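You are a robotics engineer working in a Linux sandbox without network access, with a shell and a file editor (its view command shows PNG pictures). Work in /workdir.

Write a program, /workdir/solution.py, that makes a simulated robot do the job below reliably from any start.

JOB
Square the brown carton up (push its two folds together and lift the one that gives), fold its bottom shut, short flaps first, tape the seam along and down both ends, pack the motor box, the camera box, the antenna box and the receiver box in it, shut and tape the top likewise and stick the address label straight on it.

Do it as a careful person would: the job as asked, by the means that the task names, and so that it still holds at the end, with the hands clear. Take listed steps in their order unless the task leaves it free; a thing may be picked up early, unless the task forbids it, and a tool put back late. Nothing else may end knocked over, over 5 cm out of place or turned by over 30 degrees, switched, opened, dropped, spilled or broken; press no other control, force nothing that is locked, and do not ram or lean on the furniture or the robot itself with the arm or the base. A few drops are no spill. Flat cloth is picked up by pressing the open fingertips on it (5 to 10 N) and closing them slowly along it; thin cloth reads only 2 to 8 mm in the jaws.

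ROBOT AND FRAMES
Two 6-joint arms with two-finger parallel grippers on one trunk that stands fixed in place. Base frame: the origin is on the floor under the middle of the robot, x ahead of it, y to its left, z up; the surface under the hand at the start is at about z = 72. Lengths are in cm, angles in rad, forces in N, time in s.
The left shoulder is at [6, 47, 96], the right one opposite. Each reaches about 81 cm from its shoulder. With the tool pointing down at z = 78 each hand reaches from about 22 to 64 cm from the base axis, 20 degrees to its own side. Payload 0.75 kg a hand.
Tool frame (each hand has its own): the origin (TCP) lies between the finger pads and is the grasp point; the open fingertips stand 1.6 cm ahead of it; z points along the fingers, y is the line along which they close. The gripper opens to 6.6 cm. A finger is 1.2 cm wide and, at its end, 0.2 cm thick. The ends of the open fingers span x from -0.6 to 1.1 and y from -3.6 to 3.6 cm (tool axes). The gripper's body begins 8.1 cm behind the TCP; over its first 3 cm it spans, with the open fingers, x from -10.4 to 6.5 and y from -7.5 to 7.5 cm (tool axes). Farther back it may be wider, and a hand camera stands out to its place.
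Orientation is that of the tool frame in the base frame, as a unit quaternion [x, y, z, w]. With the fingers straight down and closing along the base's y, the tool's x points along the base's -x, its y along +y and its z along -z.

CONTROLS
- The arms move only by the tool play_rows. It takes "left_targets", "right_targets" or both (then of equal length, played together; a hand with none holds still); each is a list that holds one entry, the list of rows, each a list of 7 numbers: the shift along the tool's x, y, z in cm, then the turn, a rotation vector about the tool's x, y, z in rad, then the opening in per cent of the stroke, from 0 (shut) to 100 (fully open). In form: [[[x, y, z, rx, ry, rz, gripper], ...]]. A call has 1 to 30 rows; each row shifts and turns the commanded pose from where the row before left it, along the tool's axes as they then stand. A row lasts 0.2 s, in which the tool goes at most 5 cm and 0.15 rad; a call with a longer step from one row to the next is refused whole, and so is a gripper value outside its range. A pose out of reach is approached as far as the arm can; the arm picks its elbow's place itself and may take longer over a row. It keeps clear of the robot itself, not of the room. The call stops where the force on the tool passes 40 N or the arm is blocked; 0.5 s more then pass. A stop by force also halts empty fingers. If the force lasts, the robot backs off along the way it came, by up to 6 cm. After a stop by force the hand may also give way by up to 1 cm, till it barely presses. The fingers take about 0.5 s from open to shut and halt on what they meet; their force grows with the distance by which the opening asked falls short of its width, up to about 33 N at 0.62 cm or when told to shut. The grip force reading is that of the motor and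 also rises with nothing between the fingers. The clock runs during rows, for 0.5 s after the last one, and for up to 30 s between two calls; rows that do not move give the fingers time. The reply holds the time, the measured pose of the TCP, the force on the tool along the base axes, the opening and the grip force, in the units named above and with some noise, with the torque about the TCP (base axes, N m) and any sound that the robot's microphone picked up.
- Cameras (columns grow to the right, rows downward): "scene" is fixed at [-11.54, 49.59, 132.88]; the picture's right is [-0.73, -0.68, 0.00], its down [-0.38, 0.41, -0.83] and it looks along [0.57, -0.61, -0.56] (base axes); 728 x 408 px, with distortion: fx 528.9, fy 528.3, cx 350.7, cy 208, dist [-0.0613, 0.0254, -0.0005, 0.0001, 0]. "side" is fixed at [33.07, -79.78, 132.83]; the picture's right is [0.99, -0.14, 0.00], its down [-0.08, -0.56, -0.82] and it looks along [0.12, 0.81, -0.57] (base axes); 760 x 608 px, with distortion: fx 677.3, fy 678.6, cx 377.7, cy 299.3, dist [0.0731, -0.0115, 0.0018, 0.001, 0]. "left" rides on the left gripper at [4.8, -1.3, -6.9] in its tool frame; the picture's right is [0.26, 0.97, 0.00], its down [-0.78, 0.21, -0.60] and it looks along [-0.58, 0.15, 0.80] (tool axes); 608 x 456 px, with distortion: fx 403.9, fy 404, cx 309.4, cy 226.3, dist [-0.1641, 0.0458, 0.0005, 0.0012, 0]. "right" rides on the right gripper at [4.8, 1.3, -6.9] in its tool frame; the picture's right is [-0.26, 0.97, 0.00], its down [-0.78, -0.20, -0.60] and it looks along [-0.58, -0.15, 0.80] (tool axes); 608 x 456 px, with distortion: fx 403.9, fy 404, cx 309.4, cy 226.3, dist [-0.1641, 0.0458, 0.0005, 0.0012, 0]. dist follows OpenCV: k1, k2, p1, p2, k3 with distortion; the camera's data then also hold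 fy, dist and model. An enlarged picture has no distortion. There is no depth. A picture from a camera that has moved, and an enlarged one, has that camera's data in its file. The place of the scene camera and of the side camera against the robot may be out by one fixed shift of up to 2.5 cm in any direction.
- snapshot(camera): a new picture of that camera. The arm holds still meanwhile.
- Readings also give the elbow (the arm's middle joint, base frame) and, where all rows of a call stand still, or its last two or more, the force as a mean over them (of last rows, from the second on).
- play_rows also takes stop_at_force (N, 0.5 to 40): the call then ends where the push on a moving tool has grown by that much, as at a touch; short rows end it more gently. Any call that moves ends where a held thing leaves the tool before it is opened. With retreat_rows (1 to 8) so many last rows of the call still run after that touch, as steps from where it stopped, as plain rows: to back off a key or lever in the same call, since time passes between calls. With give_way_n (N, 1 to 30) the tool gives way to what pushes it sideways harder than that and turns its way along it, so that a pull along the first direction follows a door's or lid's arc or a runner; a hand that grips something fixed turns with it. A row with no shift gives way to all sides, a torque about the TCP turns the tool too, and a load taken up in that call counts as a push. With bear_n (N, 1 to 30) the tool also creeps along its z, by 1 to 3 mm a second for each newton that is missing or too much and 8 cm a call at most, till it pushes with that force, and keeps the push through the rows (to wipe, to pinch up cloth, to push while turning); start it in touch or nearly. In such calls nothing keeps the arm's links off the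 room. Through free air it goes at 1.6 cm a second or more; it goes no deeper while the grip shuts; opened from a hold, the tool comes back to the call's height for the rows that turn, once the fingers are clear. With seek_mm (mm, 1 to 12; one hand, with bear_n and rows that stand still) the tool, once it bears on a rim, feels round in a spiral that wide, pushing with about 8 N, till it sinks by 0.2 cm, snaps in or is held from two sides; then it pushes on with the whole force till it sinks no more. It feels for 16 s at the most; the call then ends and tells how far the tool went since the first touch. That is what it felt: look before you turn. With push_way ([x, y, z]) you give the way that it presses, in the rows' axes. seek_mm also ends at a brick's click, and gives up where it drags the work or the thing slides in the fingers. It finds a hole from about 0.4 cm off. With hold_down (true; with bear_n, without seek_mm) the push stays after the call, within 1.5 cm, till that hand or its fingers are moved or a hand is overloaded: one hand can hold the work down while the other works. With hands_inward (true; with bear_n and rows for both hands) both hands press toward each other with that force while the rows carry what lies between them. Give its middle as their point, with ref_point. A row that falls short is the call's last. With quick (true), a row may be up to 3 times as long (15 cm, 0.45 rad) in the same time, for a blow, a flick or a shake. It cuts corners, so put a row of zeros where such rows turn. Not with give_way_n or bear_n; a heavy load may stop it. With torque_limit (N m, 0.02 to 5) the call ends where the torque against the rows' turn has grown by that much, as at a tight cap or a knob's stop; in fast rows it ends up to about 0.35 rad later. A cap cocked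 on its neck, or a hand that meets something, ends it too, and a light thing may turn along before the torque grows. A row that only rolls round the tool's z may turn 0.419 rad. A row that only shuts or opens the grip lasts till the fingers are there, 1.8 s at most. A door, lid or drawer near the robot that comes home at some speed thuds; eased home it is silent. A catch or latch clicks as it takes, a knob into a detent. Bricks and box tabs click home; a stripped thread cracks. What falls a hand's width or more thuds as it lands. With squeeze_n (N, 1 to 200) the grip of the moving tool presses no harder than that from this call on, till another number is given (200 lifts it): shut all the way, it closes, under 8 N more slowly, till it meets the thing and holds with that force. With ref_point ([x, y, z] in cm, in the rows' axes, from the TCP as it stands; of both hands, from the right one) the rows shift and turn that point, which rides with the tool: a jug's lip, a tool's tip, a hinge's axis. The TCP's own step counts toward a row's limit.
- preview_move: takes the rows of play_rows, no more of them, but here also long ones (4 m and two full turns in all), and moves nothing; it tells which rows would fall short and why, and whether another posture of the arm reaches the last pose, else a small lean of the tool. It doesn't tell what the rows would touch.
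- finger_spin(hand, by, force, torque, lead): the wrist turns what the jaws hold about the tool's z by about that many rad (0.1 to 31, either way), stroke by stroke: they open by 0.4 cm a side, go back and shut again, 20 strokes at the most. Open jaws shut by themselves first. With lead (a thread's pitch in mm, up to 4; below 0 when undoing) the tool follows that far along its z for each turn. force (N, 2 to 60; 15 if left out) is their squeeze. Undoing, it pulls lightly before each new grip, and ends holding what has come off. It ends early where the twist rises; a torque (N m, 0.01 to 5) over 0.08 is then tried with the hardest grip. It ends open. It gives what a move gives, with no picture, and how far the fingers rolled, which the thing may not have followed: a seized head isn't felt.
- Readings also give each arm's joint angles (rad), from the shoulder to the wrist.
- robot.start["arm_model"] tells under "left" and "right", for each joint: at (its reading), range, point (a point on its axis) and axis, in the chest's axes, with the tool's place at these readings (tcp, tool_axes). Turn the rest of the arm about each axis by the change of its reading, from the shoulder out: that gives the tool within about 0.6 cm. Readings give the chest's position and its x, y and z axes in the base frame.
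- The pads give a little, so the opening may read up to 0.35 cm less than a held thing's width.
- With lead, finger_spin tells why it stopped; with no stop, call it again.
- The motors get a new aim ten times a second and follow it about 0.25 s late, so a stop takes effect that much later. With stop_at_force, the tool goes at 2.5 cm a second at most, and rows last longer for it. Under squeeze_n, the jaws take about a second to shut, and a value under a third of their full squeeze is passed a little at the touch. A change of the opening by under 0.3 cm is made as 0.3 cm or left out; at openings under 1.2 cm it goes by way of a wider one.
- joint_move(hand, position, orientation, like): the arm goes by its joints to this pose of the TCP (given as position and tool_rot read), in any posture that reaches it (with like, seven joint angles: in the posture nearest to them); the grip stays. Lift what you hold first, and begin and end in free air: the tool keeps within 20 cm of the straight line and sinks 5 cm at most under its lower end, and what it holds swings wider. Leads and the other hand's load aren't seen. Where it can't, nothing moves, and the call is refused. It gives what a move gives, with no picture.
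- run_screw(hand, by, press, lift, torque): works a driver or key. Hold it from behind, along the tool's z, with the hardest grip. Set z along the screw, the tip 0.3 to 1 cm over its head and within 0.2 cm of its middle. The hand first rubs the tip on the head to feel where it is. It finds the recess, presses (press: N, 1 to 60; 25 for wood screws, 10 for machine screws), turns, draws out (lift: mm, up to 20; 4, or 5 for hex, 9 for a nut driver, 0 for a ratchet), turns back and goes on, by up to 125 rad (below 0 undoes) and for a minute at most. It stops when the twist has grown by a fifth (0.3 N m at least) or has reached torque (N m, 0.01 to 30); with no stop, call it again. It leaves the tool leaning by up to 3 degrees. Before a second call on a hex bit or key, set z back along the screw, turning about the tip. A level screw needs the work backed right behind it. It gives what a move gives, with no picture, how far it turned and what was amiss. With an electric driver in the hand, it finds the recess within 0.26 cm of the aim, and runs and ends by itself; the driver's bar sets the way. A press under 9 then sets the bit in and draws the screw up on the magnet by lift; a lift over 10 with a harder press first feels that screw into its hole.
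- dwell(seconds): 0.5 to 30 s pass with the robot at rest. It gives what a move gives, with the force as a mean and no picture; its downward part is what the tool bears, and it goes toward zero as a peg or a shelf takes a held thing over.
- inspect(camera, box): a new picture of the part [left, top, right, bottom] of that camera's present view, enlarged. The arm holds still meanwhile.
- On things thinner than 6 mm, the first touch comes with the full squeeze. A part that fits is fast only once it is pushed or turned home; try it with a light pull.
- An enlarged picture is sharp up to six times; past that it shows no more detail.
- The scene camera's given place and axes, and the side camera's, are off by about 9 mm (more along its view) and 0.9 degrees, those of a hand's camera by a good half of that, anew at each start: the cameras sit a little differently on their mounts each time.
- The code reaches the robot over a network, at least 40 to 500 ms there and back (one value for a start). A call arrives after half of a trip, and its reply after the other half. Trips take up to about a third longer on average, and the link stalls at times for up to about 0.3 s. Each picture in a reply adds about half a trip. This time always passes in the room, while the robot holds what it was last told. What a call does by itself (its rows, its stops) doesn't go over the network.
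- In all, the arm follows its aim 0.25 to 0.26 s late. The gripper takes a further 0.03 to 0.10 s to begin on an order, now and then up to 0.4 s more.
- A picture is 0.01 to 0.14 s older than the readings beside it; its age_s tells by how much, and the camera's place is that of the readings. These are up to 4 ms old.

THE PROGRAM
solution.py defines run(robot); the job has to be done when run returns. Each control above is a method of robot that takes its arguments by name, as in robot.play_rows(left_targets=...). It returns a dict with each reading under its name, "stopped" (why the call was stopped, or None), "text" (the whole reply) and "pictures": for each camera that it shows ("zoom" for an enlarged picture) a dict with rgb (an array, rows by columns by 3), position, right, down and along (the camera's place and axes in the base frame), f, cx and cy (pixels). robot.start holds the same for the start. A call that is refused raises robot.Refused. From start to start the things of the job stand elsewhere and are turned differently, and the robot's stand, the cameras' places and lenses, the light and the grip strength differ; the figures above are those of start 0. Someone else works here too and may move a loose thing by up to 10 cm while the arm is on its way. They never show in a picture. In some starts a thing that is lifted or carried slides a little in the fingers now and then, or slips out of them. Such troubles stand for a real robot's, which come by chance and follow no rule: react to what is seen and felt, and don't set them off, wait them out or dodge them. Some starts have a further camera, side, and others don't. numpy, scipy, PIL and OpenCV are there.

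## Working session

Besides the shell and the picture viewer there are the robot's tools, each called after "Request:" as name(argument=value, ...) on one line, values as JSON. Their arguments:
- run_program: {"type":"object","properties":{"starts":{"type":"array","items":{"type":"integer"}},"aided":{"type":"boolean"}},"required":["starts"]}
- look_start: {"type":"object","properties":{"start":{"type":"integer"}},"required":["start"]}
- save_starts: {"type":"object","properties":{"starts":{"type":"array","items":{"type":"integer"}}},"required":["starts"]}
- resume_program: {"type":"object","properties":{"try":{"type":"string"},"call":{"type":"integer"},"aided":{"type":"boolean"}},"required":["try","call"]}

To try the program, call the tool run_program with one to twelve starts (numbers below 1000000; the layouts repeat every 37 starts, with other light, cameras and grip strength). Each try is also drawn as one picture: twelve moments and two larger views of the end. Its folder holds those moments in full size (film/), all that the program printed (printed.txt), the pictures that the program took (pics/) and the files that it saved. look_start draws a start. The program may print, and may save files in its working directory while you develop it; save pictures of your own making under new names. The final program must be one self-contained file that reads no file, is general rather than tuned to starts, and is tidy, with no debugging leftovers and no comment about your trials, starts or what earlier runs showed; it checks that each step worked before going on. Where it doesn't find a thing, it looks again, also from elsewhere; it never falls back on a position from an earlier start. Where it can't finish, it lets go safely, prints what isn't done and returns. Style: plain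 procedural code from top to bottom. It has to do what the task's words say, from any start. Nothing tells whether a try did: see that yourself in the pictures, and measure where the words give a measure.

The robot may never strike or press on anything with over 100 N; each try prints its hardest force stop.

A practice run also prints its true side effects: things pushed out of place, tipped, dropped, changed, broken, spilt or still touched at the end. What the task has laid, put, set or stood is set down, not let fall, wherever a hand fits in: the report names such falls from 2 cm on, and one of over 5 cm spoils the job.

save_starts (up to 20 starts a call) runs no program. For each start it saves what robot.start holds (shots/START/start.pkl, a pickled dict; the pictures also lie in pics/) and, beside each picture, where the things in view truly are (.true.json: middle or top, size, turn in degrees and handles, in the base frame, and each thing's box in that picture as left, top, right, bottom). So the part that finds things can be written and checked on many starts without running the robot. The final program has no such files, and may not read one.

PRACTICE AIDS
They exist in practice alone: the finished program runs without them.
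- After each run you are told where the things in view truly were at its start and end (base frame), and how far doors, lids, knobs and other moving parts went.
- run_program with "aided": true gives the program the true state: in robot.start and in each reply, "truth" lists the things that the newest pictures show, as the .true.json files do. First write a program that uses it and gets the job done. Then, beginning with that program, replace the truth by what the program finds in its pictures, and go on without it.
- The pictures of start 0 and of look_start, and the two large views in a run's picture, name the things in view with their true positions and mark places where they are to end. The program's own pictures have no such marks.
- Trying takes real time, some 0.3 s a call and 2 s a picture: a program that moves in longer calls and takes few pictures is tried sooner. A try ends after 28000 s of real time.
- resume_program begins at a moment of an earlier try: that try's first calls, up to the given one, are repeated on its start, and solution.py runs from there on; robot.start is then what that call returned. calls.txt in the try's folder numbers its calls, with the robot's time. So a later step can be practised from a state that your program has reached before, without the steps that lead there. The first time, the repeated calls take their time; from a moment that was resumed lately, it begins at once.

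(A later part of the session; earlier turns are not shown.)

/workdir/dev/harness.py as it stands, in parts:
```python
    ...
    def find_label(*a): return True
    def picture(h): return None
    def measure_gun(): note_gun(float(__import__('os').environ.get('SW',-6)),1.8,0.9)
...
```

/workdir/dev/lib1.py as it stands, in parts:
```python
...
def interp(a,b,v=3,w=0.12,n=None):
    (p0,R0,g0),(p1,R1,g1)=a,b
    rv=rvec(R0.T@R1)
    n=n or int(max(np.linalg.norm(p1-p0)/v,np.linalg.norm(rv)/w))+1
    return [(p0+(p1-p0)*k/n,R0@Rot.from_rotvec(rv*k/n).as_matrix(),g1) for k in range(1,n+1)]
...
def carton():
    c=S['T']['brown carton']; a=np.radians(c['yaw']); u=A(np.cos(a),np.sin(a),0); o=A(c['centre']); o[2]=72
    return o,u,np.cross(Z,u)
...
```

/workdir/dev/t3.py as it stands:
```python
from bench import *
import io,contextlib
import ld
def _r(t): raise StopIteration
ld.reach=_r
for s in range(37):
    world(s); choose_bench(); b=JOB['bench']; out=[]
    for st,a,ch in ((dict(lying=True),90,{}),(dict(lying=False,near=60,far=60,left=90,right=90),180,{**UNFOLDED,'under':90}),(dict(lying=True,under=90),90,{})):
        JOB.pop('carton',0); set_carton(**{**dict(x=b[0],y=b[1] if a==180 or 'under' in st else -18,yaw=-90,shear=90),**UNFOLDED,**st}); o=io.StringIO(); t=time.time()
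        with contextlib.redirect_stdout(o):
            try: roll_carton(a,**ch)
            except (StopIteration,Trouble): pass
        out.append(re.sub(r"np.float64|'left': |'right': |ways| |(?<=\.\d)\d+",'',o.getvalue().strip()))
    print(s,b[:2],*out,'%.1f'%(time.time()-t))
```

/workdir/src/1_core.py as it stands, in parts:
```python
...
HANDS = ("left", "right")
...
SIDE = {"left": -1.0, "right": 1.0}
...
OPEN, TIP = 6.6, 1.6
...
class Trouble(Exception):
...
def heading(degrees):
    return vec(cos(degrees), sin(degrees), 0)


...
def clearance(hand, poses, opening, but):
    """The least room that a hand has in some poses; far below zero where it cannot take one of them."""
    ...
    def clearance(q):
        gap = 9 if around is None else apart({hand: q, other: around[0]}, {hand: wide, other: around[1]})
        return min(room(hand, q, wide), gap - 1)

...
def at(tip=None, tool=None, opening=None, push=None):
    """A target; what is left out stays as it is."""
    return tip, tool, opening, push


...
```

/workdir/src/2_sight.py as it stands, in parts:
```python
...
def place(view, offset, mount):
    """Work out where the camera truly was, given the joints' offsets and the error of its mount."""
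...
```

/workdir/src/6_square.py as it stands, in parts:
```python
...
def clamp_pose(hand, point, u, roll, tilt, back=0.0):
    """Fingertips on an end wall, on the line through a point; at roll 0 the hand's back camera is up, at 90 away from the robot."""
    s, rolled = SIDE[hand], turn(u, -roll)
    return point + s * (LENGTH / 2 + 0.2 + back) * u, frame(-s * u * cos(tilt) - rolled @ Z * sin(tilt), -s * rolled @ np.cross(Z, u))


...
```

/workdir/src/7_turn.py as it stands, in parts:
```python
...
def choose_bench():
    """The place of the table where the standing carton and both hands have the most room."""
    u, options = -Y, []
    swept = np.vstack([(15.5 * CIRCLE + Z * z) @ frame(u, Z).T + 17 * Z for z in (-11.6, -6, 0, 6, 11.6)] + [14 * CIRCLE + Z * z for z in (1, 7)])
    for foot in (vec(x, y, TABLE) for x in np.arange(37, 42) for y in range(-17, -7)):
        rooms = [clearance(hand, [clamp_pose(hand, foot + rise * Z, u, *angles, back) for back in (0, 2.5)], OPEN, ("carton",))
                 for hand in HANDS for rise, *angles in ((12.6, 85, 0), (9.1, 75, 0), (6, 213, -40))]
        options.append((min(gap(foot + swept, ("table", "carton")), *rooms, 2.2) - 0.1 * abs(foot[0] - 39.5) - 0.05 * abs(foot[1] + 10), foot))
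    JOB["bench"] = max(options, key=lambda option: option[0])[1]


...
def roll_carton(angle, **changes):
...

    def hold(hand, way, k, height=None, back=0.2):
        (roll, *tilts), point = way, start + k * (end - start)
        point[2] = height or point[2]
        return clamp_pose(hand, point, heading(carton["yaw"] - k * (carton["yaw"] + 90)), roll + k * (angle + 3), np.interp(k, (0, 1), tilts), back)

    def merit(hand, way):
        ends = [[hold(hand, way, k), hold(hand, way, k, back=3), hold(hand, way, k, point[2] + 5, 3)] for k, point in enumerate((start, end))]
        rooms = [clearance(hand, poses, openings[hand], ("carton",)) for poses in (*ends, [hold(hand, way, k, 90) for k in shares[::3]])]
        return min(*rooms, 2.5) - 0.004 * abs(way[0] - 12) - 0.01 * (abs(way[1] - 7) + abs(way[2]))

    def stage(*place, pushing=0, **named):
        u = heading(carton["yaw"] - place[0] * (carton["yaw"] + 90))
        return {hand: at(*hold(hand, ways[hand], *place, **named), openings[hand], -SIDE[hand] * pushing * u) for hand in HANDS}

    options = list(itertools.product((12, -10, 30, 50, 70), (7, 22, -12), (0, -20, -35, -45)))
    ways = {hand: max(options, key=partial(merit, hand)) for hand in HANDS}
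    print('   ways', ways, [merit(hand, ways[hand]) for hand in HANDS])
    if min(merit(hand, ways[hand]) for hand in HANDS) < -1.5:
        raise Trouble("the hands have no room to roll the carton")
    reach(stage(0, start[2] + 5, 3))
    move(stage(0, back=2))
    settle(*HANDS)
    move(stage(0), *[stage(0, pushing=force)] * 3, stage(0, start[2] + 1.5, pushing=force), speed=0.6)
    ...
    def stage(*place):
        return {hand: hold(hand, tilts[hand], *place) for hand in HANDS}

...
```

```bash
cd /workdir; python3 - <<'E'
def sub(f,a,b):
    s=open(f).read(); assert s.count(a)==1,(f,a,s.count(a)); open(f,'w').write(s.replace(a,b))
f='src/7_turn.py'
sub(f,'''        return clamp_pose(hand, point, heading(carton["yaw"] - k * (carton["yaw"] + 90)), roll + k * (angle + 3), np.interp(k, (0, 1), tilts), back)
''','''        return clamp_pose(hand, point, seam(k), roll + k * (angle + 3) * (hand == "right"), np.interp(k, (0, 1), tilts), back)
''')
sub(f,'''    def hold(hand, way, k, height=None, back=0.2):''','''    def seam(k):
        return heading(carton["yaw"] - k * (carton["yaw"] + 90))

    def hold(hand, way, k, height=None, back=0.2):''')
sub(f,'''    def stage(*place, pushing=0, **named):
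        u = heading(carton["yaw"] - place[0] * (carton["yaw"] + 90))
        return {hand: at(*hold(hand, ways[hand], *place, **named), openings[hand], -SIDE[hand] * pushing * u) for hand in HANDS}
''','''    def stage(k, height=None, back=0.2, pushing=0):
        return {hand: at(*hold(hand, ways[hand], k, height, back), openings[hand], -SIDE[hand] * pushing * seam(k)) for hand in HANDS}
''')
sub(f,'(12, -10, 30, 50, 70), (7, 22, -12), (0, -20, -35, -45)','(12, -20, -45, 30, 50), (7, 22, 35), (0, 12, 24, 36, -35, -45)')
sub(f,'''        rooms = [clearance(hand, [clamp_pose(hand, foot + rise * Z, u, *angles, back) for back in (0, 2.5)], OPEN, ("carton",))
                 for hand in HANDS for rise, *angles in ((12.6, 85, 0), (9.1, 75, 0), (6, 213, -40))]''','''        rooms = [clearance(hand, [clamp_pose(hand, foot + rise * Z, u, *angles, back) for back in (0, 2.5)], OPEN, ("carton",))
                 for hand, rise, *angles in (("left", 6, -20, 24), ("left", 9, 0, 10), ("right", 12.6, 105, 0), ("right", 6, 195, -35))]''')
E
cd dev; python3 t3.py
```

```text
0 [ 41. -16.] {(12,7,0),(12,7,0)}[2.5,2.5] {(12,7,12),(12,7,-35)}[2.3,2.1] {(12,7,12),(30,7,-35)}[2.3,2.0] 0.9
1 [ 41. -16.] {(12,7,0),(12,7,0)}[2.5,2.5] {(12,7,12),(12,7,-35)}[2.3,2.1] {(12,7,12),(30,7,-35)}[2.3,2.0] 1.2
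2 [ 41. -16.] {(12,7,12),(12,7,0)}[2.3,2.5] {(12,7,36),(12,7,-35)}[2.1,2.1] {(-45,7,24),(30,7,-35)}[2.0,2.0] 1.0
3 [ 41. -16.] {(12,7,0),(12,7,0)}[2.5,2.5] {(12,7,12),(12,7,-35)}[2.3,2.1] {(12,7,12),(30,7,-35)}[2.3,2.0] 0.7
4 [ 41. -16.] {(12,7,0),(12,7,0)}[2.5,2.5] {(12,7,12),(12,7,-35)}[2.3,2.1] {(12,7,12),(30,7,-35)}[2.3,2.0] 0.8
5 [ 41. -16.] {(12,7,0),(12,7,0)}[2.5,2.5] {(12,7,12),(12,7,-35)}[2.3,2.1] {(12,7,12),(30,7,-35)}[2.3,2.0] 0.8
6 [ 41. -16.] {(12,7,0),(12,7,0)}[2.5,2.5] {(12,7,12),(12,7,-35)}[2.3,2.1] {(12,7,12),(30,7,-35)}[2.3,2.0] 0.8
7 [ 41. -17.] {(-45,7,0),(12,7,0)}[2.2,2.5] {(-45,7,24),(12,7,-35)}[2.0,2.1] {(-45,7,24),(30,7,-35)}[2.0,2.0] 0.9
8 [ 41. -16.] {(12,7,0),(12,7,0)}[2.5,2.5] {(12,7,12),(12,7,-35)}[2.3,2.1] {(12,7,12),(30,7,-35)}[2.3,2.0] 0.9
9 [ 41. -16.] {(12,7,0),(12,7,0)}[2.5,2.5] {(12,7,12),(12,7,-35)}[2.3,2.1] {(12,7,12),(30,7,-35)}[2.3,2.0] 0.9
10 [ 41. -16.] {(12,7,12),(12,7,0)}[2.3,2.5] {(12,7,36),(12,7,-35)}[2.1,2.1] {(-45,7,24),(30,7,-35)}[2.0,2.0] 0.8
11 [ 41. -16.] {(-45,7,0),(12,7,0)}[2.2,2.5] {(-45,7,24),(12,7,-35)}[2.0,2.1] {(-45,7,24),(30,7,-35)}[2.0,2.0] 0.8
12 [ 41. -16.] {(12,22,0),(12,7,0)}[2.3,2.5] {(12,7,36),(12,7,-35)}[2.1,2.1] {(-45,7,24),(30,7,-35)}[2.0,2.0] 1.4
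13 [ 41. -17.] {(-45,7,0),(12,7,0)}[2.2,2.5] {(12,7,36),(12,7,-35)}[2.1,2.1] {(-45,7,24),(30,7,-35)}[2.0,2.0] 1.4
14 [ 41. -16.] {(12,7,12),(12,7,0)}[2.3,2.5] {(12,7,36),(12,7,-35)}[(2.1),2.1] {(-45,7,24),(30,7,-35)}[2.0,2.0] 1.4
15 [ 41. -16.] {(12,7,0),(12,7,0)}[2.5,2.5] {(12,7,12),(12,7,-35)}[2.3,2.1] {(12,7,12),(30,7,-35)}[2.3,2.0] 0.7
16 [ 41. -16.] {(12,7,0),(12,7,0)}[2.5,2.5] {(12,7,12),(12,7,-35)}[2.3,2.1] {(12,7,12),(30,7,-35)}[2.3,2.0] 1.2
17 [ 41. -16.] {(12,7,0),(12,7,0)}[2.5,2.5] {(12,7,12),(12,7,-35)}[2.3,2.1] {(12,7,12),(30,7,-35)}[2.3,2.0] 0.7
18 [ 41. -16.] {(12,7,0),(12,7,0)}[2.5,2.5] {(12,7,12),(12,7,-35)}[2.3,2.1] {(12,7,12),(30,7,-35)}[2.3,2.0] 0.8
19 [ 41. -16.] {(12,7,0),(12,7,0)}[2.5,2.5] {(12,7,12),(12,7,-35)}[(2.2),2.1] {(12,7,12),(30,7,-35)}[(2.2),2.0] 0.9
20 [ 41. -17.] {(12,22,0),(12,7,0)}[(2.3),2.5] {(12,7,36),(12,7,-35)}[2.1,2.1] {(-45,7,24),(30,7,-35)}[2.0,2.0] 0.7
21 [ 41. -16.] {(12,7,0),(12,7,0)}[2.5,2.5] {(12,7,12),(12,7,-35)}[2.3,2.1] {(12,7,12),(30,7,-35)}[2.3,2.0] 0.7
22 [ 41. -16.] {(12,7,0),(12,7,0)}[2.5,2.5] {(12,7,12),(12,7,-35)}[2.3,2.1] {(12,7,12),(30,7,-35)}[2.3,2.0] 0.7
23 [ 41. -16.] {(12,22,0),(12,7,0)}[2.3,2.5] {(12,7,24),(12,7,-35)}[2.2,2.1] {(12,22,24),(30,7,-35)}[2.1,2.0] 0.7
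24 [ 41. -16.] {(12,22,0),(12,7,0)}[2.3,2.5] {(12,7,24),(12,7,-35)}[2.2,2.1] {(12,7,24),(30,7,-35)}[(2.2),2.0] 1.0
25 [ 41. -16.] {(12,7,0),(12,7,0)}[2.5,2.5] {(12,7,12),(12,7,-35)}[2.3,2.1] {(12,7,12),(30,7,-35)}[2.3,2.0] 0.8
26 [ 41. -17.] {(-45,7,0),(12,7,0)}[2.2,2.5] {(-45,7,24),(12,7,-35)}[2.0,2.1] {(-45,7,24),(30,7,-35)}[2.0,2.0] 0.9
27 [ 41. -17.] {(12,35,24),(12,7,0)}[(1.3),2.5] {(-45,22,36),(12,7,-35)}[(0.5),2.1] {(-20,22,24),(30,7,-35)}[(0.4),2.0] 0.7
28 [ 41. -16.] {(12,7,0),(12,7,0)}[2.5,2.5] {(12,7,12),(12,7,-35)}[2.3,2.1] {(12,7,12),(30,7,-35)}[2.3,2.0] 0.8
29 [ 41. -16.] {(12,7,0),(12,7,0)}[2.5,2.5] {(12,7,12),(12,7,-35)}[2.3,2.1] {(12,7,12),(30,7,-35)}[2.3,2.0] 0.8
30 [ 41. -17.] {(-20,22,0),(12,7,0)}[2.2,2.5] {(-45,7,24),(12,7,-35)}[2.0,2.1] {(-45,7,24),(30,7,-35)}[2.0,2.0] 1.2
31 [ 41. -16.] {(12,7,0),(12,7,0)}[2.5,2.5] {(12,7,12),(12,7,-35)}[2.3,2.1] {(12,7,12),(30,7,-35)}[2.3,2.0] 1.2
32 [ 41. -16.] {(12,7,0),(12,7,0)}[2.5,2.5] {(12,7,12),(12,7,-35)}[2.3,2.1] {(12,7,12),(30,7,-35)}[2.3,2.0] 0.8
33 [ 41. -16.] {(12,7,0),(12,7,0)}[2.5,2.5] {(12,7,12),(12,7,-35)}[(2.1),2.1] {(12,7,12),(30,7,-35)}[(2.1),2.0] 1.0
34 [ 41. -16.] {(12,7,0),(12,7,0)}[2.5,2.5] {(12,7,12),(12,7,-35)}[2.3,2.1] {(12,7,12),(30,7,-35)}[2.3,2.0] 0.8
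35 [ 41. -16.] {(12,7,0),(12,7,0)}[2.5,2.5] {(12,7,24),(12,7,-35)}[2.2,2.1] {(12,7,24),(30,7,-35)}[2.2,2.0] 0.9
36 [ 41. -16.] {(12,7,0),(12,7,0)}[2.5,2.5] {(12,7,12),(12,7,-35)}[(2.1),2.1] {(12,7,12),(30,7,-35)}[(2.1),2.0] 0.8
```

```bash
cd /workdir; python3 - <<'E'
def sub(f,a,b):
    s=open(f).read(); assert s.count(a)==1,(f,a,s.count(a)); open(f,'w').write(s.replace(a,b))
f='src/7_turn.py'
sub(f,'(("left", 6, -20, 24), ("left", 9, 0, 10), ("right", 12.6, 105, 0), ("right", 6, 195, -35))','(("left", 6, 12, 24), ("left", 9, 75, 0), ("right", 12.6, 105, 0), ("right", 6, 195, -35))')
E
cd dev; python3 t3.py | cut -c1-150
```

```text
0 [ 39. -10.] {(12,7,0),(12,7,0)}[2.5,2.5] {(12,7,12),(12,7,-35)}[2.3,2.1] {(12,7,12),(30,7,-35)}[2.3,2.0] 1.4
1 [ 39. -10.] {(12,7,0),(12,7,0)}[2.5,2.5] {(12,7,12),(12,7,-35)}[2.3,2.1] {(12,7,12),(30,7,-35)}[2.3,2.0] 1.2
2 [ 37. -10.] {(12,7,0),(12,7,0)}[2.5,2.5] {(-45,7,24),(12,7,-35)}[2.0,2.1] {(-45,7,24),(30,7,-35)}[2.0,2.0] 0.8
3 [ 37. -10.] {(12,7,0),(12,7,0)}[2.5,2.5] {(12,7,12),(12,7,-35)}[2.3,2.1] {(12,7,12),(30,7,-35)}[2.3,2.0] 0.8
4 [ 39. -10.] {(12,7,0),(12,7,0)}[2.5,2.5] {(12,7,12),(12,7,-35)}[2.3,2.1] {(12,7,12),(30,7,-35)}[2.3,2.0] 0.8
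5 [ 39. -10.] {(12,7,0),(12,7,0)}[2.5,2.5] {(12,7,12),(12,7,-35)}[2.3,2.1] {(12,7,12),(30,7,-35)}[2.3,2.0] 0.8
6 [ 39. -10.] {(12,7,0),(12,7,0)}[2.5,2.5] {(12,7,12),(12,7,-35)}[2.3,2.1] {(12,7,12),(30,7,-35)}[2.3,2.0] 0.8
7 [ 37. -10.] {(12,7,0),(12,7,0)}[2.5,2.5] {(12,7,12),(12,7,-35)}[2.3,2.1] {(12,7,12),(30,7,-35)}[2.3,2.0] 0.8
8 [ 39. -10.] {(12,7,0),(12,7,0)}[2.5,2.5] {(12,7,12),(12,7,-35)}[2.3,2.1] {(12,7,12),(30,7,-35)}[2.3,2.0] 0.7
9 [ 39. -10.] {(12,7,0),(12,7,0)}[2.5,2.5] {(12,7,12),(12,7,-35)}[2.3,2.1] {(12,7,12),(30,7,-35)}[2.3,2.0] 0.9
10 [ 37. -10.] {(12,7,0),(12,7,0)}[2.5,2.5] {(-45,7,24),(12,7,-35)}[2.0,2.1] {(-45,7,24),(30,7,-35)}[2.0,2.0] 0.8
11 [ 39. -11.] {(12,7,0),(12,7,0)}[2.5,2.5] {(12,7,12),(12,7,-35)}[2.3,2.1] {(12,7,12),(30,7,-35)}[2.3,2.0] 0.8
12 [ 37. -16.] {(12,7,0),(12,7,0)}[2.5,2.5] {(12,7,12),(12,7,-35)}[2.3,2.1] {(12,7,12),(30,7,-35)}[2.3,2.0] 0.8
13 [ 37. -15.] {(12,7,12),(12,7,0)}[2.3,2.5] {(12,7,36),(12,7,-35)}[2.1,2.1] {(-45,7,24),(30,7,-35)}[2.0,2.0] 0.7
14 [ 37. -10.] {(12,7,0),(12,7,0)}[2.5,2.5] {(12,7,12),(12,7,-35)}[(2.3),2.1] {(12,7,12),(30,7,-35)}[(2.3),2.0] 0.8
15 [ 38. -10.] {(12,7,0),(12,7,0)}[2.5,2.5] {(12,7,12),(12,7,-35)}[2.3,2.1] {(12,7,12),(30,7,-35)}[2.3,2.0] 1.4
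16 [ 39. -10.] {(12,7,0),(12,7,0)}[2.5,2.5] {(12,7,12),(12,7,-35)}[2.3,2.1] {(12,7,12),(30,7,-35)}[2.3,2.0] 0.8
17 [ 39. -10.] {(12,7,0),(12,7,0)}[2.5,2.5] {(12,7,12),(12,7,-35)}[2.3,2.1] {(12,7,12),(30,7,-35)}[2.3,2.0] 1.0
18 [ 39. -10.] {(12,7,0),(12,7,0)}[2.5,2.5] {(12,7,12),(12,7,-35)}[2.3,2.1] {(12,7,12),(30,7,-35)}[2.3,2.0] 1.2
19 [ 39. -10.] {(12,7,0),(12,7,0)}[2.5,2.5] {(12,7,12),(12,7,-35)}[2.3,2.1] {(12,7,12),(30,7,-35)}[2.3,2.0] 0.8
20 [ 37. -17.] {(12,7,0),(12,7,0)}[2.5,2.5] {(12,7,12),(12,7,-35)}[2.3,2.1] {(12,7,12),(30,7,-35)}[2.3,2.0] 0.8
21 [ 39. -10.] {(12,7,0),(12,7,0)}[2.5,2.5] {(12,7,12),(12,7,-35)}[2.3,2.1] {(12,7,12),(30,7,-35)}[2.3,2.0] 0.8
22 [ 39. -10.] {(12,7,0),(12,7,0)}[2.5,2.5] {(12,7,12),(12,7,-35)}[2.3,2.1] {(12,7,12),(30,7,-35)}[2.3,2.0] 0.8
23 [ 37. -12.] {(12,7,12),(12,7,0)}[2.3,2.5] {(12,7,36),(12,7,-35)}[2.1,2.1] {(-45,7,24),(30,7,-35)}[2.0,2.0] 0.8
24 [ 38. -14.] {(12,7,0),(12,7,0)}[2.5,2.5] {(12,7,12),(12,7,-35)}[2.3,2.1] {(12,7,12),(30,7,-35)}[2.3,2.0] 0.8
25 [ 39. -10.] {(12,7,0),(12,7,0)}[2.5,2.5] {(12,7,12),(12,7,-35)}[2.3,2.1] {(12,7,12),(30,7,-35)}[2.3,2.0] 0.8
26 [ 37. -10.] {(12,7,0),(12,7,0)}[2.5,2.5] {(12,7,12),(12,7,-35)}[2.3,2.1] {(12,7,12),(30,7,-35)}[2.3,2.0] 0.8
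27 [ 37. -17.] {(12,35,12),(12,7,0)}[2.1,2.5] {(-45,7,24),(12,7,-35)}[(1.9),2.1] {(-45,7,24),(30,7,-35)}[2.0,2.0] 0.8
28 [ 39. -10.] {(12,7,0),(12,7,0)}[2.5,2.5] {(12,7,12),(12,7,-35)}[2.3,2.1] {(12,7,12),(30,7,-35)}[2.3,2.0] 0.9
29 [ 39. -10.] {(12,7,0),(12,7,0)}[2.5,2.5] {(12,7,12),(12,7,-35)}[2.3,2.1] {(12,7,12),(30,7,-35)}[2.3,2.0] 0.8
30 [ 37. -14.] {(12,7,0),(12,7,0)}[(2.4),2.5] {(-45,7,24),(12,7,-35)}[2.0,2.1] {(-45,7,24),(30,7,-35)}[2.0,2.0] 0.9
31 [ 37. -10.] {(12,7,0),(12,7,0)}[2.5,2.5] {(12,7,12),(12,7,-35)}[2.3,2.1] {(12,7,12),(30,7,-35)}[2.3,2.0] 0.9
32 [ 39. -10.] {(12,7,0),(12,7,0)}[2.5,2.5] {(12,7,12),(12,7,-35)}[2.3,2.1] {(12,7,12),(30,7,-35)}[2.3,2.0] 0.9
33 [ 39. -10.] {(12,7,0),(12,7,0)}[2.5,2.5] {(12,7,12),(12,7,-35)}[2.3,2.1] {(12,7,12),(30,7,-35)}[2.3,2.0] 0.8
34 [ 39. -10.] {(12,7,0),(12,7,0)}[2.5,2.5] {(12,7,12),(12,7,-35)}[2.3,2.1] {(12,7,12),(30,7,-35)}[2.3,2.0] 1.2
35 [ 38. -10.] {(12,7,0),(12,7,0)}[2.5,2.5] {(12,7,12),(12,7,-35)}[2.3,2.1] {(12,7,12),(30,7,-35)}[2.3,2.0] 0.8
36 [ 39. -17.] {(12,7,0),(12,7,0)}[2.5,2.5] {(12,7,12),(12,7,-35)}[2.3,2.1] {(12,7,12),(30,7,-35)}[2.3,2.0] 0.8
```

```bash
cd /workdir; sed -i 's/(0, 12, 24, 36, -35, -45)/(0, 22, 36, -35, -45)/' src/7_turn.py; dev/r; python3 dev/mock.py 10 2>&1 | tail -5; dev/r 124_start10/ck_turn_over1.pkl pack_box1; python3 dev/mock.py 10 124_start10/ck_turn_over1.pkl 2>&1 | tail; dev/r 124_start10/ck_park_box1.pkl open_up1; python3 dev/mock.py 10 124_start10/ck_park_box1.pkl 2>&1 | tail -8;  dev/r 124_start10/ck_stand_up1.pkl fold_flaps1; python3 dev/mock.py 10 124_start10/ck_stand_up1.pkl 2>&1 | tail -8; dev/r 124_start10/ck_tape_half1.pkl tape_half2; python3 dev/mock.py 10 124_start10/ck_tape_half1.pkl 2>&1 | tail -8; dev/r
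```

```text
14:30:04
                                   ~~~~^^^^^^^
TypeError: 'NoneType' object is not subscriptable

END look_round1 t 27.9 calls 9 real 0
MOCK OK 9 calls 27.9 s
14:30:05
   ways {'left': (-45, 7, 22), 'right': (12, 7, -35)} [2.0519999999999996, 2.15]
   span 23.54
   span 23.540000000000003
CHECKPOINT pack_box1 call 367 t=701.6 real=4
END turn_over1 t 701.6 calls 367 real 4
MOCK OK 12 calls 701.6 s
14:30:10
    ~~~~~~~~^^^^^^^^^^^^^^^^^^^^^^^^^^^^^^^^^^^^^^^
  File "/workdir/solution.py", line 1094, in take_box
    if not find_box(name, views + [dict(picture(hand), close=True)], middle, 3) or norm(JOB[name][0] - middle) > 1.2:
                                   ~~~~^^^^^^^^^^^^^^^^^^^^^^^^^^^
TypeError: 'NoneType' object is not iterable

END park_box1 t 36.9 calls 27 real 1
MOCK OK 2 calls 36.9 s
14:30:12
   ways {'left': (12, 7, 0), 'right': (12, 7, 0)} [2.5, 2.5]
   span 23.540000000000003
   span 23.539999999999996
CHECKPOINT fold_flaps1 call 127 t=251.8 real=4
END stand_up1 t 251.8 calls 127 real 4
MOCK OK 20 calls 251.8 s
14:30:17
CHECKPOINT tape_half2 call 220 t=429.5 real=2
END tape_half1 t 429.5 calls 220 real 2
MOCK OK 33 calls 429.5 s
14:30:20
```

```bash
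cd /workdir; sed -i 's/    def picture(h): return None/    def picture(h): return {}/' dev/harness.py; dev/r 124_start10/ck_park_box1.pkl open_up1; python3 dev/mock.py 10 124_start10/ck_park_box1.pkl 2>&1 | tail -8; dev/r
```

```text
14:30:28
CHECKPOINT park_box2 call 36 t=50.0 real=2
CHECKPOINT park_box3 call 47 t=69.7 real=3
CHECKPOINT park_box4 call 58 t=88.4 real=4
CHECKPOINT open_up1 call 69 t=109.3 real=4
END park_box4 t 109.3 calls 69 real 4
MOCK OK 44 calls 109.3 s
14:30:34
```

Request:
run_program(starts=[10,12,20,21,23,33,15,0,11,13,14,16], aided=true)

```text
start 10: the program ran to its end; ended at 1408 s after 760 calls; force stops 0; side effects: none; picture: runs/127_start10/film.png
truly, at the start (base frame, cm): brown carton middle [41.5, -11.5, 72.2], turned -90.0 degrees; motor box middle [38.3, 17.5, 74.0], turned -150.0 degrees; brown carton inside top [37.0, -11.5, 79.8], turned -90.0 degrees; camera box middle [29.3, 5.0, 73.8], turned 141.0 degrees; antenna box middle [51.8, 4.8, 73.4], turned -86.0 degrees; receiver box middle [39.1, 6.4, 73.2], turned 167.0 degrees; address label middle [51.8, 17.0, 79.5], turned -90.0 degrees; brown carton left bottom flap middle [33.0, -8.0, 72.8], turned to 0.0 degrees (shut 90.0, open 0.0); brown carton front bottom flap middle [32.6, -11.5, 72.2], turned to 0.0 degrees (shut 90.0, open 0.0); brown carton back bottom flap middle [32.6, -26.5, 73.1], turned to 0.0 degrees (shut 90.0, open 0.0); brown carton left wall middle [41.5, -8.0, 72.8], turned to 2.0 degrees (shut 90.0, open 0.0); brown carton back wall middle [41.5, -26.5, 73.1], turned to 178.0 degrees (shut 90.0, open 0.0); brown carton right bottom flap middle [33.0, -30.0, 72.4], turned to -0.0 degrees (shut 90.0, open 0.0); brown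 carton right wall middle [41.5, -30.0, 72.4], turned to 2.0 degrees (shut 90.0, open 0.0); brown carton left top flap middle [50.0, -8.0, 72.8], turned to 0.0 degrees (shut 90.0, open 0.0); label feeder middle [55.6, 17.0, 75.7], turned -90.0 degrees
truly, at the end (base frame, cm): brown carton middle [44.9, -10.0, 77.2], turned -91.0 degrees; motor box middle [40.7, -7.6, 74.6], turned 89.0 degrees; brown carton inside top [37.2, -9.8, 72.8], turned -91.0 degrees; camera box middle [33.3, -7.0, 74.4], turned 89.0 degrees; antenna box middle [40.0, -15.4, 74.1], turned 87.0 degrees; receiver box middle [34.1, -14.3, 73.9], turned -92.0 degrees; address label middle [33.4, -9.7, 82.5], turned 178.0 degrees; brown carton right top flap middle [37.0, -17.3, 81.9], turned to 90.6 degrees (shut 90.0, open 0.0); brown carton right wall middle [36.9, -21.1, 77.2], turned to 89.2 degrees (shut 90.0, open 0.0); red tape gun middle [45.0, -51.8, 74.9], turned 6.0 degrees; brown carton back top flap middle [33.3, -9.9, 82.3], turned to 90.4 degrees (shut 90.0, open 0.0); brown carton front top flap middle [41.1, -9.9, 82.3], turned to 90.3 degrees (shut 90.0, open 0.0); brown carton back wall middle [29.5, -9.8, 77.2], turned to 90.8 degrees (shut 90.0, open 0.0); label feeder middle [55.6, 17.0, 75.7], turned -90.0 degrees
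truly, parts that move: brown carton left bottom flap turns from 90 (shut) to 0 (open) degrees: 0 at the start, 0 to 172 on the way, 89.7 at the end; brown carton front bottom flap turns from 90 (shut) to 0 (open) degrees: 0 at the start, -1.5 to 90.6 on the way, 90 at the end; brown carton back bottom flap turns from 90 (shut) to 0 (open) degrees: 0 at the start, -1.5 to 90.6 on the way, 90 at the end; brown carton left wall turns from 90 (shut) to 0 (open) degrees: 2 at the start, 2 to 135 on the way, 89.2 at the end; brown carton back wall turns from 90 (shut) to 0 (open) degrees: 178 at the start, 45 to 178 on the way, 90.8 at the end; brown carton right bottom flap turns from 90 (shut) to 0 (open) degrees: -0 at the start, -0 to 172 on the way, 89.8 at the end; brown carton right wall turns from 90 (shut) to 0 (open) degrees: 2 at the start, 2 to 135 on the way, 89.2 at the end; brown carton left top flap turns from 90 (shut) to 0 (open) degrees: 0 at the start, 0 to 172 on the way, 94 at the end
END travel1 t 1407.9 calls 760 real 1307

start 12: the program ran to its end; ended at 1595 s after 757 calls; force stops 0; side effects: none; picture: runs/127_start12/film.png
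truly, at the start (base frame, cm): brown carton middle [35.9, -13.2, 72.2], turned -72.0 degrees; motor box middle [34.5, 12.3, 74.0], turned 95.0 degrees; brown carton inside top [31.6, -14.6, 79.8], turned -72.0 degrees; camera box middle [26.0, 11.1, 73.8], turned -5.0 degrees; antenna box middle [25.3, 20.1, 73.4], turned 32.0 degrees; receiver box middle [52.6, 0.0, 73.2], turned -90.0 degrees; address label middle [50.2, 18.4, 79.5], turned -88.0 degrees; brown carton left wall middle [34.7, -9.8, 72.8], turned to 2.0 degrees (shut 90.0, open 0.0); brown carton back wall middle [40.6, -27.4, 73.1], turned to 178.0 degrees (shut 90.0, open 0.0); brown carton front top flap middle [44.3, -10.3, 72.2], turned to 0.0 degrees (shut 90.0, open 0.0); brown carton left top flap middle [42.8, -7.1, 72.8], turned to 0.0 degrees (shut 90.0, open 0.0); brown carton front bottom flap middle [27.4, -16.0, 72.2], turned to 0.0 degrees (shut 90.0, open 0.0); brown carton left bottom flap middle [26.7, -12.5, 72.8], turned to 0.0 degrees (shut 90.0, open 0.0); brown carton back top flap middle [49.0, -24.6, 73.1], turned to 0.0 degrees (shut 90.0, open 0.0); brown carton back bottom flap middle [32.2, -30.2, 73.1], turned to 0.0 degrees (shut 90.0, open 0.0); brown carton right top flap middle [49.8, -28.0, 72.4], turned to -0.0 degrees (shut 90.0, open 0.0)
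truly, at the end (base frame, cm): brown carton middle [46.9, -12.9, 77.2], turned -96.0 degrees; motor box middle [43.3, -10.9, 74.6], turned -7.0 degrees; brown carton inside top [39.2, -12.1, 72.8], turned -96.0 degrees; camera box middle [36.1, -9.9, 74.4], turned -97.0 degrees; antenna box middle [42.4, -18.3, 74.1], turned 81.0 degrees; receiver box middle [35.9, -17.0, 73.9], turned 82.0 degrees; address label middle [35.6, -11.4, 82.5], turned 174.0 degrees; brown carton right top flap middle [38.4, -19.5, 81.8], turned to 91.8 degrees (shut 90.0, open 0.0); brown carton right wall middle [38.0, -23.3, 77.2], turned to 89.1 degrees (shut 90.0, open 0.0); red tape gun middle [44.7, -49.6, 74.9], turned -7.0 degrees; brown carton back top flap middle [35.3, -11.8, 82.3], turned to 90.4 degrees (shut 90.0, open 0.0); brown carton front top flap middle [43.1, -12.5, 82.3], turned to 90.4 degrees (shut 90.0, open 0.0); brown carton back wall middle [31.5, -11.4, 77.2], turned to 90.9 degrees (shut 90.0, open 0.0); label feeder middle [54.0, 18.5, 75.7], turned -88.0 degrees; brown carton left top flap middle [40.0, -4.8, 81.6], turned to 95.3 degrees (shut 90.0, open 0.0); brown carton back bottom flap middle [35.3, -11.8, 72.2], turned to 90.0 degrees (shut 90.0, open 0.0)
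truly, parts that move: brown carton left wall turns from 90 (shut) to 0 (open) degrees: 2 at the start, 2 to 135 on the way, 89.1 at the end; brown carton back wall turns from 90 (shut) to 0 (open) degrees: 178 at the start, 45 to 178 on the way, 90.9 at the end; brown carton front top flap turns from 90 (shut) to 0 (open) degrees: 0 at the start, -67.8 to 90.7 on the way, 90.4 at the end; brown carton left top flap turns from 90 (shut) to 0 (open) degrees: 0 at the start, 0 to 172 on the way, 95.3 at the end; brown carton front bottom flap turns from 90 (shut) to 0 (open) degrees: 0 at the start, 0 to 90.7 on the way, 90 at the end; brown carton left bottom flap turns from 90 (shut) to 0 (open) degrees: 0 at the start, 0 to 172 on the way, 89.7 at the end; brown carton back top flap turns from 90 (shut) to 0 (open) degrees: 0 at the start, -68.4 to 90.5 on the way, 90.4 at the end; brown carton back bottom flap turns from 90 (shut) to 0 (open) degrees: 0 at the start, 0 to 90.8 on the way, 90 at the end
END travel1 t 1594.6 calls 757 real 1662 
 slow@727

start 20: the program ran to its end; ended at 488 s after 208 calls; force stops 1, the hardest at 43 N; side effects: ct motor is still touched; ct camera is still touched; ct antenna is still touched; ct receiver is still touched; picture: runs/127_start20/film.png
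truly, at the start (base frame, cm): brown carton middle [42.7, -15.9, 72.2], turned -105.0 degrees; motor box middle [29.1, 15.0, 74.0], turned -132.0 degrees; brown carton inside top [38.4, -14.7, 79.8], turned -105.0 degrees; camera box middle [30.4, 3.2, 73.8], turned 88.0 degrees; antenna box middle [41.4, 20.1, 73.4], turned -87.0 degrees; receiver box middle [39.9, 7.2, 73.2], turned 107.0 degrees; address label middle [49.0, 17.4, 79.5], turned -79.0 degrees; brown carton back bottom flap middle [30.3, -28.1, 73.1], turned to 0.0 degrees (shut 90.0, open 0.0); brown carton front bottom flap middle [34.1, -13.6, 72.2], turned to 0.0 degrees (shut 90.0, open 0.0); brown carton back wall middle [38.9, -30.4, 73.1], turned to 178.0 degrees (shut 90.0, open 0.0); brown carton left bottom flap middle [35.4, -10.3, 72.8], turned to 0.0 degrees (shut 90.0, open 0.0); brown carton left wall middle [43.6, -12.5, 72.8], turned to 2.0 degrees (shut 90.0, open 0.0); brown carton right bottom flap middle [29.8, -31.6, 72.4], turned to -0.0 degrees (shut 90.0, open 0.0); brown carton right wall middle [38.0, -33.8, 72.4], turned to 2.0 degrees (shut 90.0, open 0.0); brown carton back top flap middle [47.5, -32.6, 73.1], turned to 0.0 degrees (shut 90.0, open 0.0); brown carton front top flap middle [51.3, -18.1, 72.2], turned to 0.0 degrees (shut 90.0, open 0.0)
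truly, at the end (base frame, cm): brown carton middle [42.0, -5.2, 72.2], turned -99.0 degrees; motor box middle [13.8, 4.2, 85.3], turned 179.0 degrees; brown carton inside top [37.6, -4.5, 79.8], turned -99.0 degrees; camera box middle [4.0, 4.2, 85.1], turned -1.0 degrees; antenna box middle [13.9, -5.3, 84.7], turned 178.0 degrees; receiver box middle [3.4, -5.3, 84.5], turned -1.0 degrees; address label middle [49.0, 17.4, 79.5], turned -79.0 degrees; brown carton back bottom flap middle [31.9, -11.3, 85.4], turned to 0.0 degrees (shut 90.0, open 0.0)
truly, parts that move: brown carton back bottom flap turns from 90 (shut) to 0 (open) degrees: 0 at the start, 0 to 0 on the way, 0 at the end; brown carton front bottom flap turns from 90 (shut) to 0 (open) degrees: 0 at the start, 0 to 0.2 on the way, 0.2 at the end; brown carton back wall turns from 90 (shut) to 0 (open) degrees: 178 at the start, 45 to 178 on the way, 120.8 at the end; brown carton left bottom flap turns from 90 (shut) to 0 (open) degrees: 0 at the start, 0 to 0.4 on the way, 0.2 at the end; brown carton left wall turns from 90 (shut) to 0 (open) degrees: 2 at the start, 2 to 135 on the way, 59.2 at the end; brown carton right bottom flap turns from 90 (shut) to 0 (open) degrees: -0 at the start, -0 to -0 on the way, -0 at the end; brown carton right wall turns from 90 (shut) to 0 (open) degrees: 2 at the start, 2 to 135 on the way, 59.2 at the end; brown carton back top flap turns from 90 (shut) to 0 (open) degrees: 0 at the start, 0 to 0 on the way, 0 at the end
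END stand_up1 t 488.0 calls 208 real 528 
 stand_up1@163 roll_carton>check_clamp: the hands do not hold the carton 
 stand_up1@176 locate: the carton is not to be seen 
 stand_up1@192 square_up>overfold_carton>raise_carton: stopped in row 2 (left hand): the force on the tool passed i 
 stand_up1@204 locate: the carton is not to be seen

start 21: the program ran to its end; ended at 1965 s after 1102 calls; force stops 1, the hardest at 48 N; side effects: none; picture: runs/127_start21/film.png
truly, at the start (base frame, cm): brown carton middle [38.9, -20.4, 72.2], turned -91.0 degrees; motor box middle [49.1, 8.8, 74.0], turned -63.0 degrees; brown carton inside top [34.5, -20.3, 79.8], turned -91.0 degrees; camera box middle [33.3, 1.4, 73.8], turned -22.0 degrees; antenna box middle [49.3, -2.2, 73.4], turned 86.0 degrees; receiver box middle [41.0, -2.5, 73.2], turned -82.0 degrees; address label middle [57.7, 4.6, 79.5], turned -74.0 degrees; brown carton back top flap middle [47.6, -35.5, 73.1], turned to 0.0 degrees (shut 90.0, open 0.0); brown carton back wall middle [38.7, -35.4, 73.1], turned to 178.0 degrees (shut 90.0, open 0.0); brown carton right top flap middle [47.2, -39.0, 72.4], turned to -0.0 degrees (shut 90.0, open 0.0); brown carton front top flap middle [47.8, -20.5, 72.2], turned to 0.0 degrees (shut 90.0, open 0.0); brown carton right wall middle [38.7, -38.9, 72.4], turned to 2.0 degrees (shut 90.0, open 0.0); brown carton left top flap middle [47.5, -17.0, 72.8], turned to 0.0 degrees (shut 90.0, open 0.0); brown carton left wall middle [39.0, -16.9, 72.8], turned to 2.0 degrees (shut 90.0, open 0.0); brown carton back bottom flap middle [29.8, -35.2, 73.1], turned to 0.0 degrees (shut 90.0, open 0.0); brown carton right bottom flap middle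 [30.2, -38.7, 72.4], turned to -0.0 degrees (shut 90.0, open 0.0)
truly, at the end (base frame, cm): brown carton middle [45.2, -19.5, 77.2], turned -96.0 degrees; motor box middle [40.9, -17.7, 74.5], turned -6.0 degrees; brown carton inside top [37.5, -18.7, 72.8], turned -96.0 degrees; camera box middle [33.2, -16.6, 74.4], turned 86.0 degrees; antenna box middle [39.9, -25.2, 74.1], turned -97.0 degrees; receiver box middle [33.9, -24.1, 73.9], turned 86.0 degrees; address label middle [33.7, -17.7, 82.5], turned 173.0 degrees; brown carton right top flap middle [36.7, -26.2, 81.9], turned to 90.2 degrees (shut 90.0, open 0.0); brown carton right wall middle [36.4, -30.0, 77.2], turned to 88.8 degrees (shut 90.0, open 0.0); brown carton back top flap middle [33.6, -18.6, 82.3], turned to 90.3 degrees (shut 90.0, open 0.0); brown carton front top flap middle [41.4, -19.1, 82.3], turned to 90.2 degrees (shut 90.0, open 0.0); brown carton right bottom flap middle [36.7, -26.2, 72.5], turned to 89.7 degrees (shut 90.0, open 0.0); brown carton back wall middle [29.8, -18.3, 77.2], turned to 91.2 degrees (shut 90.0, open 0.0); brown carton left top flap middle [38.3, -11.5, 81.6], turned to 94.5 degrees (shut 90.0, open 0.0); brown carton back bottom flap middle [33.6, -18.6, 72.2], turned to 90.0 degrees (shut 90.0, open 0.0); brown carton front bottom flap middle [41.4, -19.1, 72.2], turned to 90.0 degrees (shut 90.0, open 0.0)
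truly, parts that move: brown carton back top flap turns from 90 (shut) to 0 (open) degrees: 0 at the start, -68.7 to 90.7 on the way, 90.3 at the end; brown carton back wall turns from 90 (shut) to 0 (open) degrees: 178 at the start, 45 to 178 on the way, 91.2 at the end; brown carton right top flap turns from 90 (shut) to 0 (open) degrees: -0 at the start, -0 to 147.2 on the way, 90.2 at the end; brown carton front top flap turns from 90 (shut) to 0 (open) degrees: 0 at the start, -56 to 90.9 on the way, 90.2 at the end; brown carton right wall turns from 90 (shut) to 0 (open) degrees: 2 at the start, 2 to 135 on the way, 88.8 at the end; brown carton left top flap turns from 90 (shut) to 0 (open) degrees: 0 at the start, 0 to 172 on the way, 94.5 at the end; brown carton left wall turns from 90 (shut) to 0 (open) degrees: 2 at the start, 2 to 135 on the way, 88.8 at the end; brown carton back bottom flap turns from 90 (shut) to 0 (open) degrees: 0 at the start, -1.5 to 90.7 on the way, 90 at the end
END travel1 t 1964.6 calls 1102 real 1823 
 turn_over1@422 roll_carton>move>play: stopped in row 4 (right hand): the force on the tool passed  
 pack_box2@517 : something is in the way of the camera box 
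 tape_half3@697 locate: the tape is not to be seen 
 tape_half4@866 locate: the tape is not to be seen 
 tape_half4@947 locate: the tape is not to be seen

start 23: the program ran to its end; ended at 136 s after 66 calls; force stops 0; side effects: ct receiver is still touched; picture: runs/127_start23/film.png
truly, at the start (base frame, cm): brown carton middle [40.9, -8.5, 72.2], turned -88.0 degrees; motor box middle [29.8, 15.4, 74.0], turned 173.0 degrees; brown carton inside top [36.4, -8.7, 79.8], turned -88.0 degrees; camera box middle [21.9, 5.2, 73.8], turned 88.0 degrees; antenna box middle [29.1, 25.0, 73.4], turned -85.0 degrees; receiver box middle [45.6, 7.9, 73.2], turned 157.0 degrees; address label middle [47.6, 21.3, 79.5], turned -101.0 degrees; brown carton left wall middle [40.8, -5.0, 72.8], turned to 2.0 degrees (shut 90.0, open 0.0); brown carton left bottom flap middle [32.3, -5.4, 72.8], turned to 0.0 degrees (shut 90.0, open 0.0); brown carton front bottom flap middle [32.0, -8.9, 72.2], turned to 0.0 degrees (shut 90.0, open 0.0); brown carton left top flap middle [49.2, -4.6, 72.8], turned to 0.0 degrees (shut 90.0, open 0.0); brown carton front top flap middle [49.8, -8.1, 72.2], turned to 0.0 degrees (shut 90.0, open 0.0); brown carton back wall middle [41.5, -23.5, 73.1], turned to 178.0 degrees (shut 90.0, open 0.0); brown carton back bottom flap middle [32.6, -23.9, 73.1], turned to 0.0 degrees (shut 90.0, open 0.0); brown carton back top flap middle [50.4, -23.1, 73.1], turned to 0.0 degrees (shut 90.0, open 0.0); brown carton right wall middle [41.7, -27.0, 72.4], turned to 2.0 degrees (shut 90.0, open 0.0)
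truly, at the end (base frame, cm): brown carton middle [40.9, -8.5, 72.2], turned -88.0 degrees; motor box middle [29.8, 15.4, 74.0], turned 173.0 degrees; brown carton inside top [36.4, -8.7, 79.8], turned -88.0 degrees; camera box middle [21.9, 5.2, 73.8], turned 88.0 degrees; antenna box middle [22.2, 23.5, 73.4], turned -87.0 degrees; receiver box middle [3.5, 4.7, 84.5], turned 180.0 degrees; address label middle [47.6, 21.3, 79.5], turned -101.0 degrees; label feeder middle [51.4, 20.6, 75.7], turned -101.0 degrees; brown carton left bottom flap middle [32.3, -5.4, 72.8], turned to 0.0 degrees (shut 90.0, open 0.0); brown carton left wall middle [40.8, -5.0, 72.8], turned to 2.0 degrees (shut 90.0, open 0.0); red tape gun middle [42.2, -46.2, 74.9], turned 29.0 degrees
truly, parts that move: brown carton left wall turns from 90 (shut) to 0 (open) degrees: 2 at the start, 2 to 2 on the way, 2 at the end; brown carton left bottom flap turns from 90 (shut) to 0 (open) degrees: 0 at the start, 0 to 0 on the way, 0 at the end; brown carton front bottom flap turns from 90 (shut) to 0 (open) degrees: 0 at the start, 0 to 0 on the way, 0 at the end; brown carton left top flap turns from 90 (shut) to 0 (open) degrees: 0 at the start, 0 to 0 on the way, 0 at the end; brown carton front top flap turns from 90 (shut) to 0 (open) degrees: 0 at the start, 0 to 0 on the way, 0 at the end; brown carton back wall turns from 90 (shut) to 0 (open) degrees: 178 at the start, 178 to 178 on the way, 178 at the end; brown carton back bottom flap turns from 90 (shut) to 0 (open) degrees: 0 at the start, 0 to 0 on the way, 0 at the end; brown carton back top flap turns from 90 (shut) to 0 (open) degrees: 0 at the start, 0 to 0 on the way, 0 at the end
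END park_box2 t 136.2 calls 66 real 245 
 park_box2@44 take_box: the antenna box is no longer where it was 
 park_box2@50 : no hand can get at the antenna box 
 park_box2@56 : no hand can get at the antenna box 
 park_box2@62 : no hand can get at the antenna box

start 33: the program ran to its end; ended at 792 s after 395 calls; force stops 1, the hardest at 40 N; side effects: ct motor is still touched; ct camera is still touched; ct antenna is still touched; ct receiver is still touched; picture: runs/127_start33/film.png
truly, at the start (base frame, cm): brown carton middle [35.4, -11.8, 72.2], turned -88.0 degrees; motor box middle [29.4, 17.4, 74.0], turned 120.0 degrees; brown carton inside top [31.0, -11.9, 79.8], turned -88.0 degrees; camera box middle [29.0, 5.1, 73.8], turned -11.0 degrees; antenna box middle [41.5, 15.6, 73.4], turned -77.0 degrees; receiver box middle [47.5, 4.9, 73.2], turned -72.0 degrees; address label middle [56.6, 10.1, 79.5], turned -90.0 degrees; label feeder middle [60.4, 10.1, 75.7], turned -90.0 degrees; brown carton back wall middle [35.8, -26.8, 73.1], turned to 178.0 degrees (shut 90.0, open 0.0); brown carton left wall middle [35.3, -8.3, 72.8], turned to 2.0 degrees (shut 90.0, open 0.0); brown carton left top flap middle [43.8, -8.1, 72.8], turned to 0.0 degrees (shut 90.0, open 0.0); brown carton back top flap middle [44.7, -26.6, 73.1], turned to 0.0 degrees (shut 90.0, open 0.0); brown carton back bottom flap middle [27.0, -27.0, 73.1], turned to 0.0 degrees (shut 90.0, open 0.0); brown carton right wall middle [35.9, -30.3, 72.4], turned to 2.0 degrees (shut 90.0, open 0.0); brown carton right top flap middle [44.4, -30.1, 72.4], turned to -0.0 degrees (shut 90.0, open 0.0); brown carton right bottom flap middle [27.4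, -30.5, 72.4], turned to -0.0 degrees (shut 90.0, open 0.0)
truly, at the end (base frame, cm): brown carton middle [42.1, -12.5, 72.2], turned 65.0 degrees; motor box middle [13.6, 5.3, 85.3], turned 91.0 degrees; brown carton inside top [46.1, -14.4, 79.8], turned 65.0 degrees; camera box middle [4.1, -4.4, 85.1], turned 1.0 degrees; antenna box middle [3.4, 5.1, 84.7], turned -180.0 degrees; receiver box middle [13.6, -4.3, 84.5], turned -179.0 degrees; address label middle [56.6, 10.1, 79.5], turned -90.0 degrees; brown carton left wall middle [37.5, -22.4, 79.9], turned to 87.9 degrees (shut 90.0, open 0.0); brown carton back wall middle [42.3, -12.0, 87.5], turned to 92.1 degrees (shut 90.0, open 0.0); brown carton left top flap middle [29.8, -18.9, 79.9], turned to 0.0 degrees (shut 90.0, open 0.0); brown carton back top flap middle [34.2, -8.3, 87.4], turned to 1.4 degrees (shut 90.0, open 0.0); brown carton left bottom flap middle [43.2, -20.9, 79.7], turned to 91.9 degrees (shut 90.0, open 0.0); brown carton back bottom flap middle [46.9, -14.2, 83.7], turned to 90.3 degrees (shut 90.0, open 0.0); brown carton right top flap middle [39.1, 1.3, 79.8], turned to 1.4 degrees (shut 90.0, open 0.0); brown carton right wall middle [46.9, -2.1, 79.9], turned to 87.9 degrees (shut 90.0, open 0.0); red tape gun middle [44.1, -54.9, 74.9], turned -14.0 degrees
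truly, parts that move: brown carton back wall turns from 90 (shut) to 0 (open) degrees: 178 at the start, 45 to 178 on the way, 92.1 at the end; brown carton left wall turns from 90 (shut) to 0 (open) degrees: 2 at the start, 2 to 135 on the way, 87.9 at the end; brown carton left top flap turns from 90 (shut) to 0 (open) degrees: 0 at the start, 0 to 0 on the way, 0 at the end; brown carton back top flap turns from 90 (shut) to 0 (open) degrees: 0 at the start, -2.9 to 9 on the way, 1.4 at the end; brown carton back bottom flap turns from 90 (shut) to 0 (open) degrees: 0 at the start, 0 to 90.5 on the way, 90.3 at the end; brown carton right wall turns from 90 (shut) to 0 (open) degrees: 2 at the start, 2 to 135 on the way, 87.9 at the end; brown carton right top flap turns from 90 (shut) to 0 (open) degrees: -0 at the start, -0 to 1.4 on the way, 1.4 at the end; brown carton right bottom flap turns from 90 (shut) to 0 (open) degrees: -0 at the start, -0 to 172 on the way, 91.7 at the end
END turn_over1 t 792.4 calls 395 real 872 
 park_box4@78 take_box>check_hold: the left hand does not hold the receiver box 
 turn_over1@369 roll_carton>move>play: stopped in row 5 (right hand): the force on the tool passed  
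 turn_over1@377 stand_up>roll_carton: the hands have no room to roll the carton 
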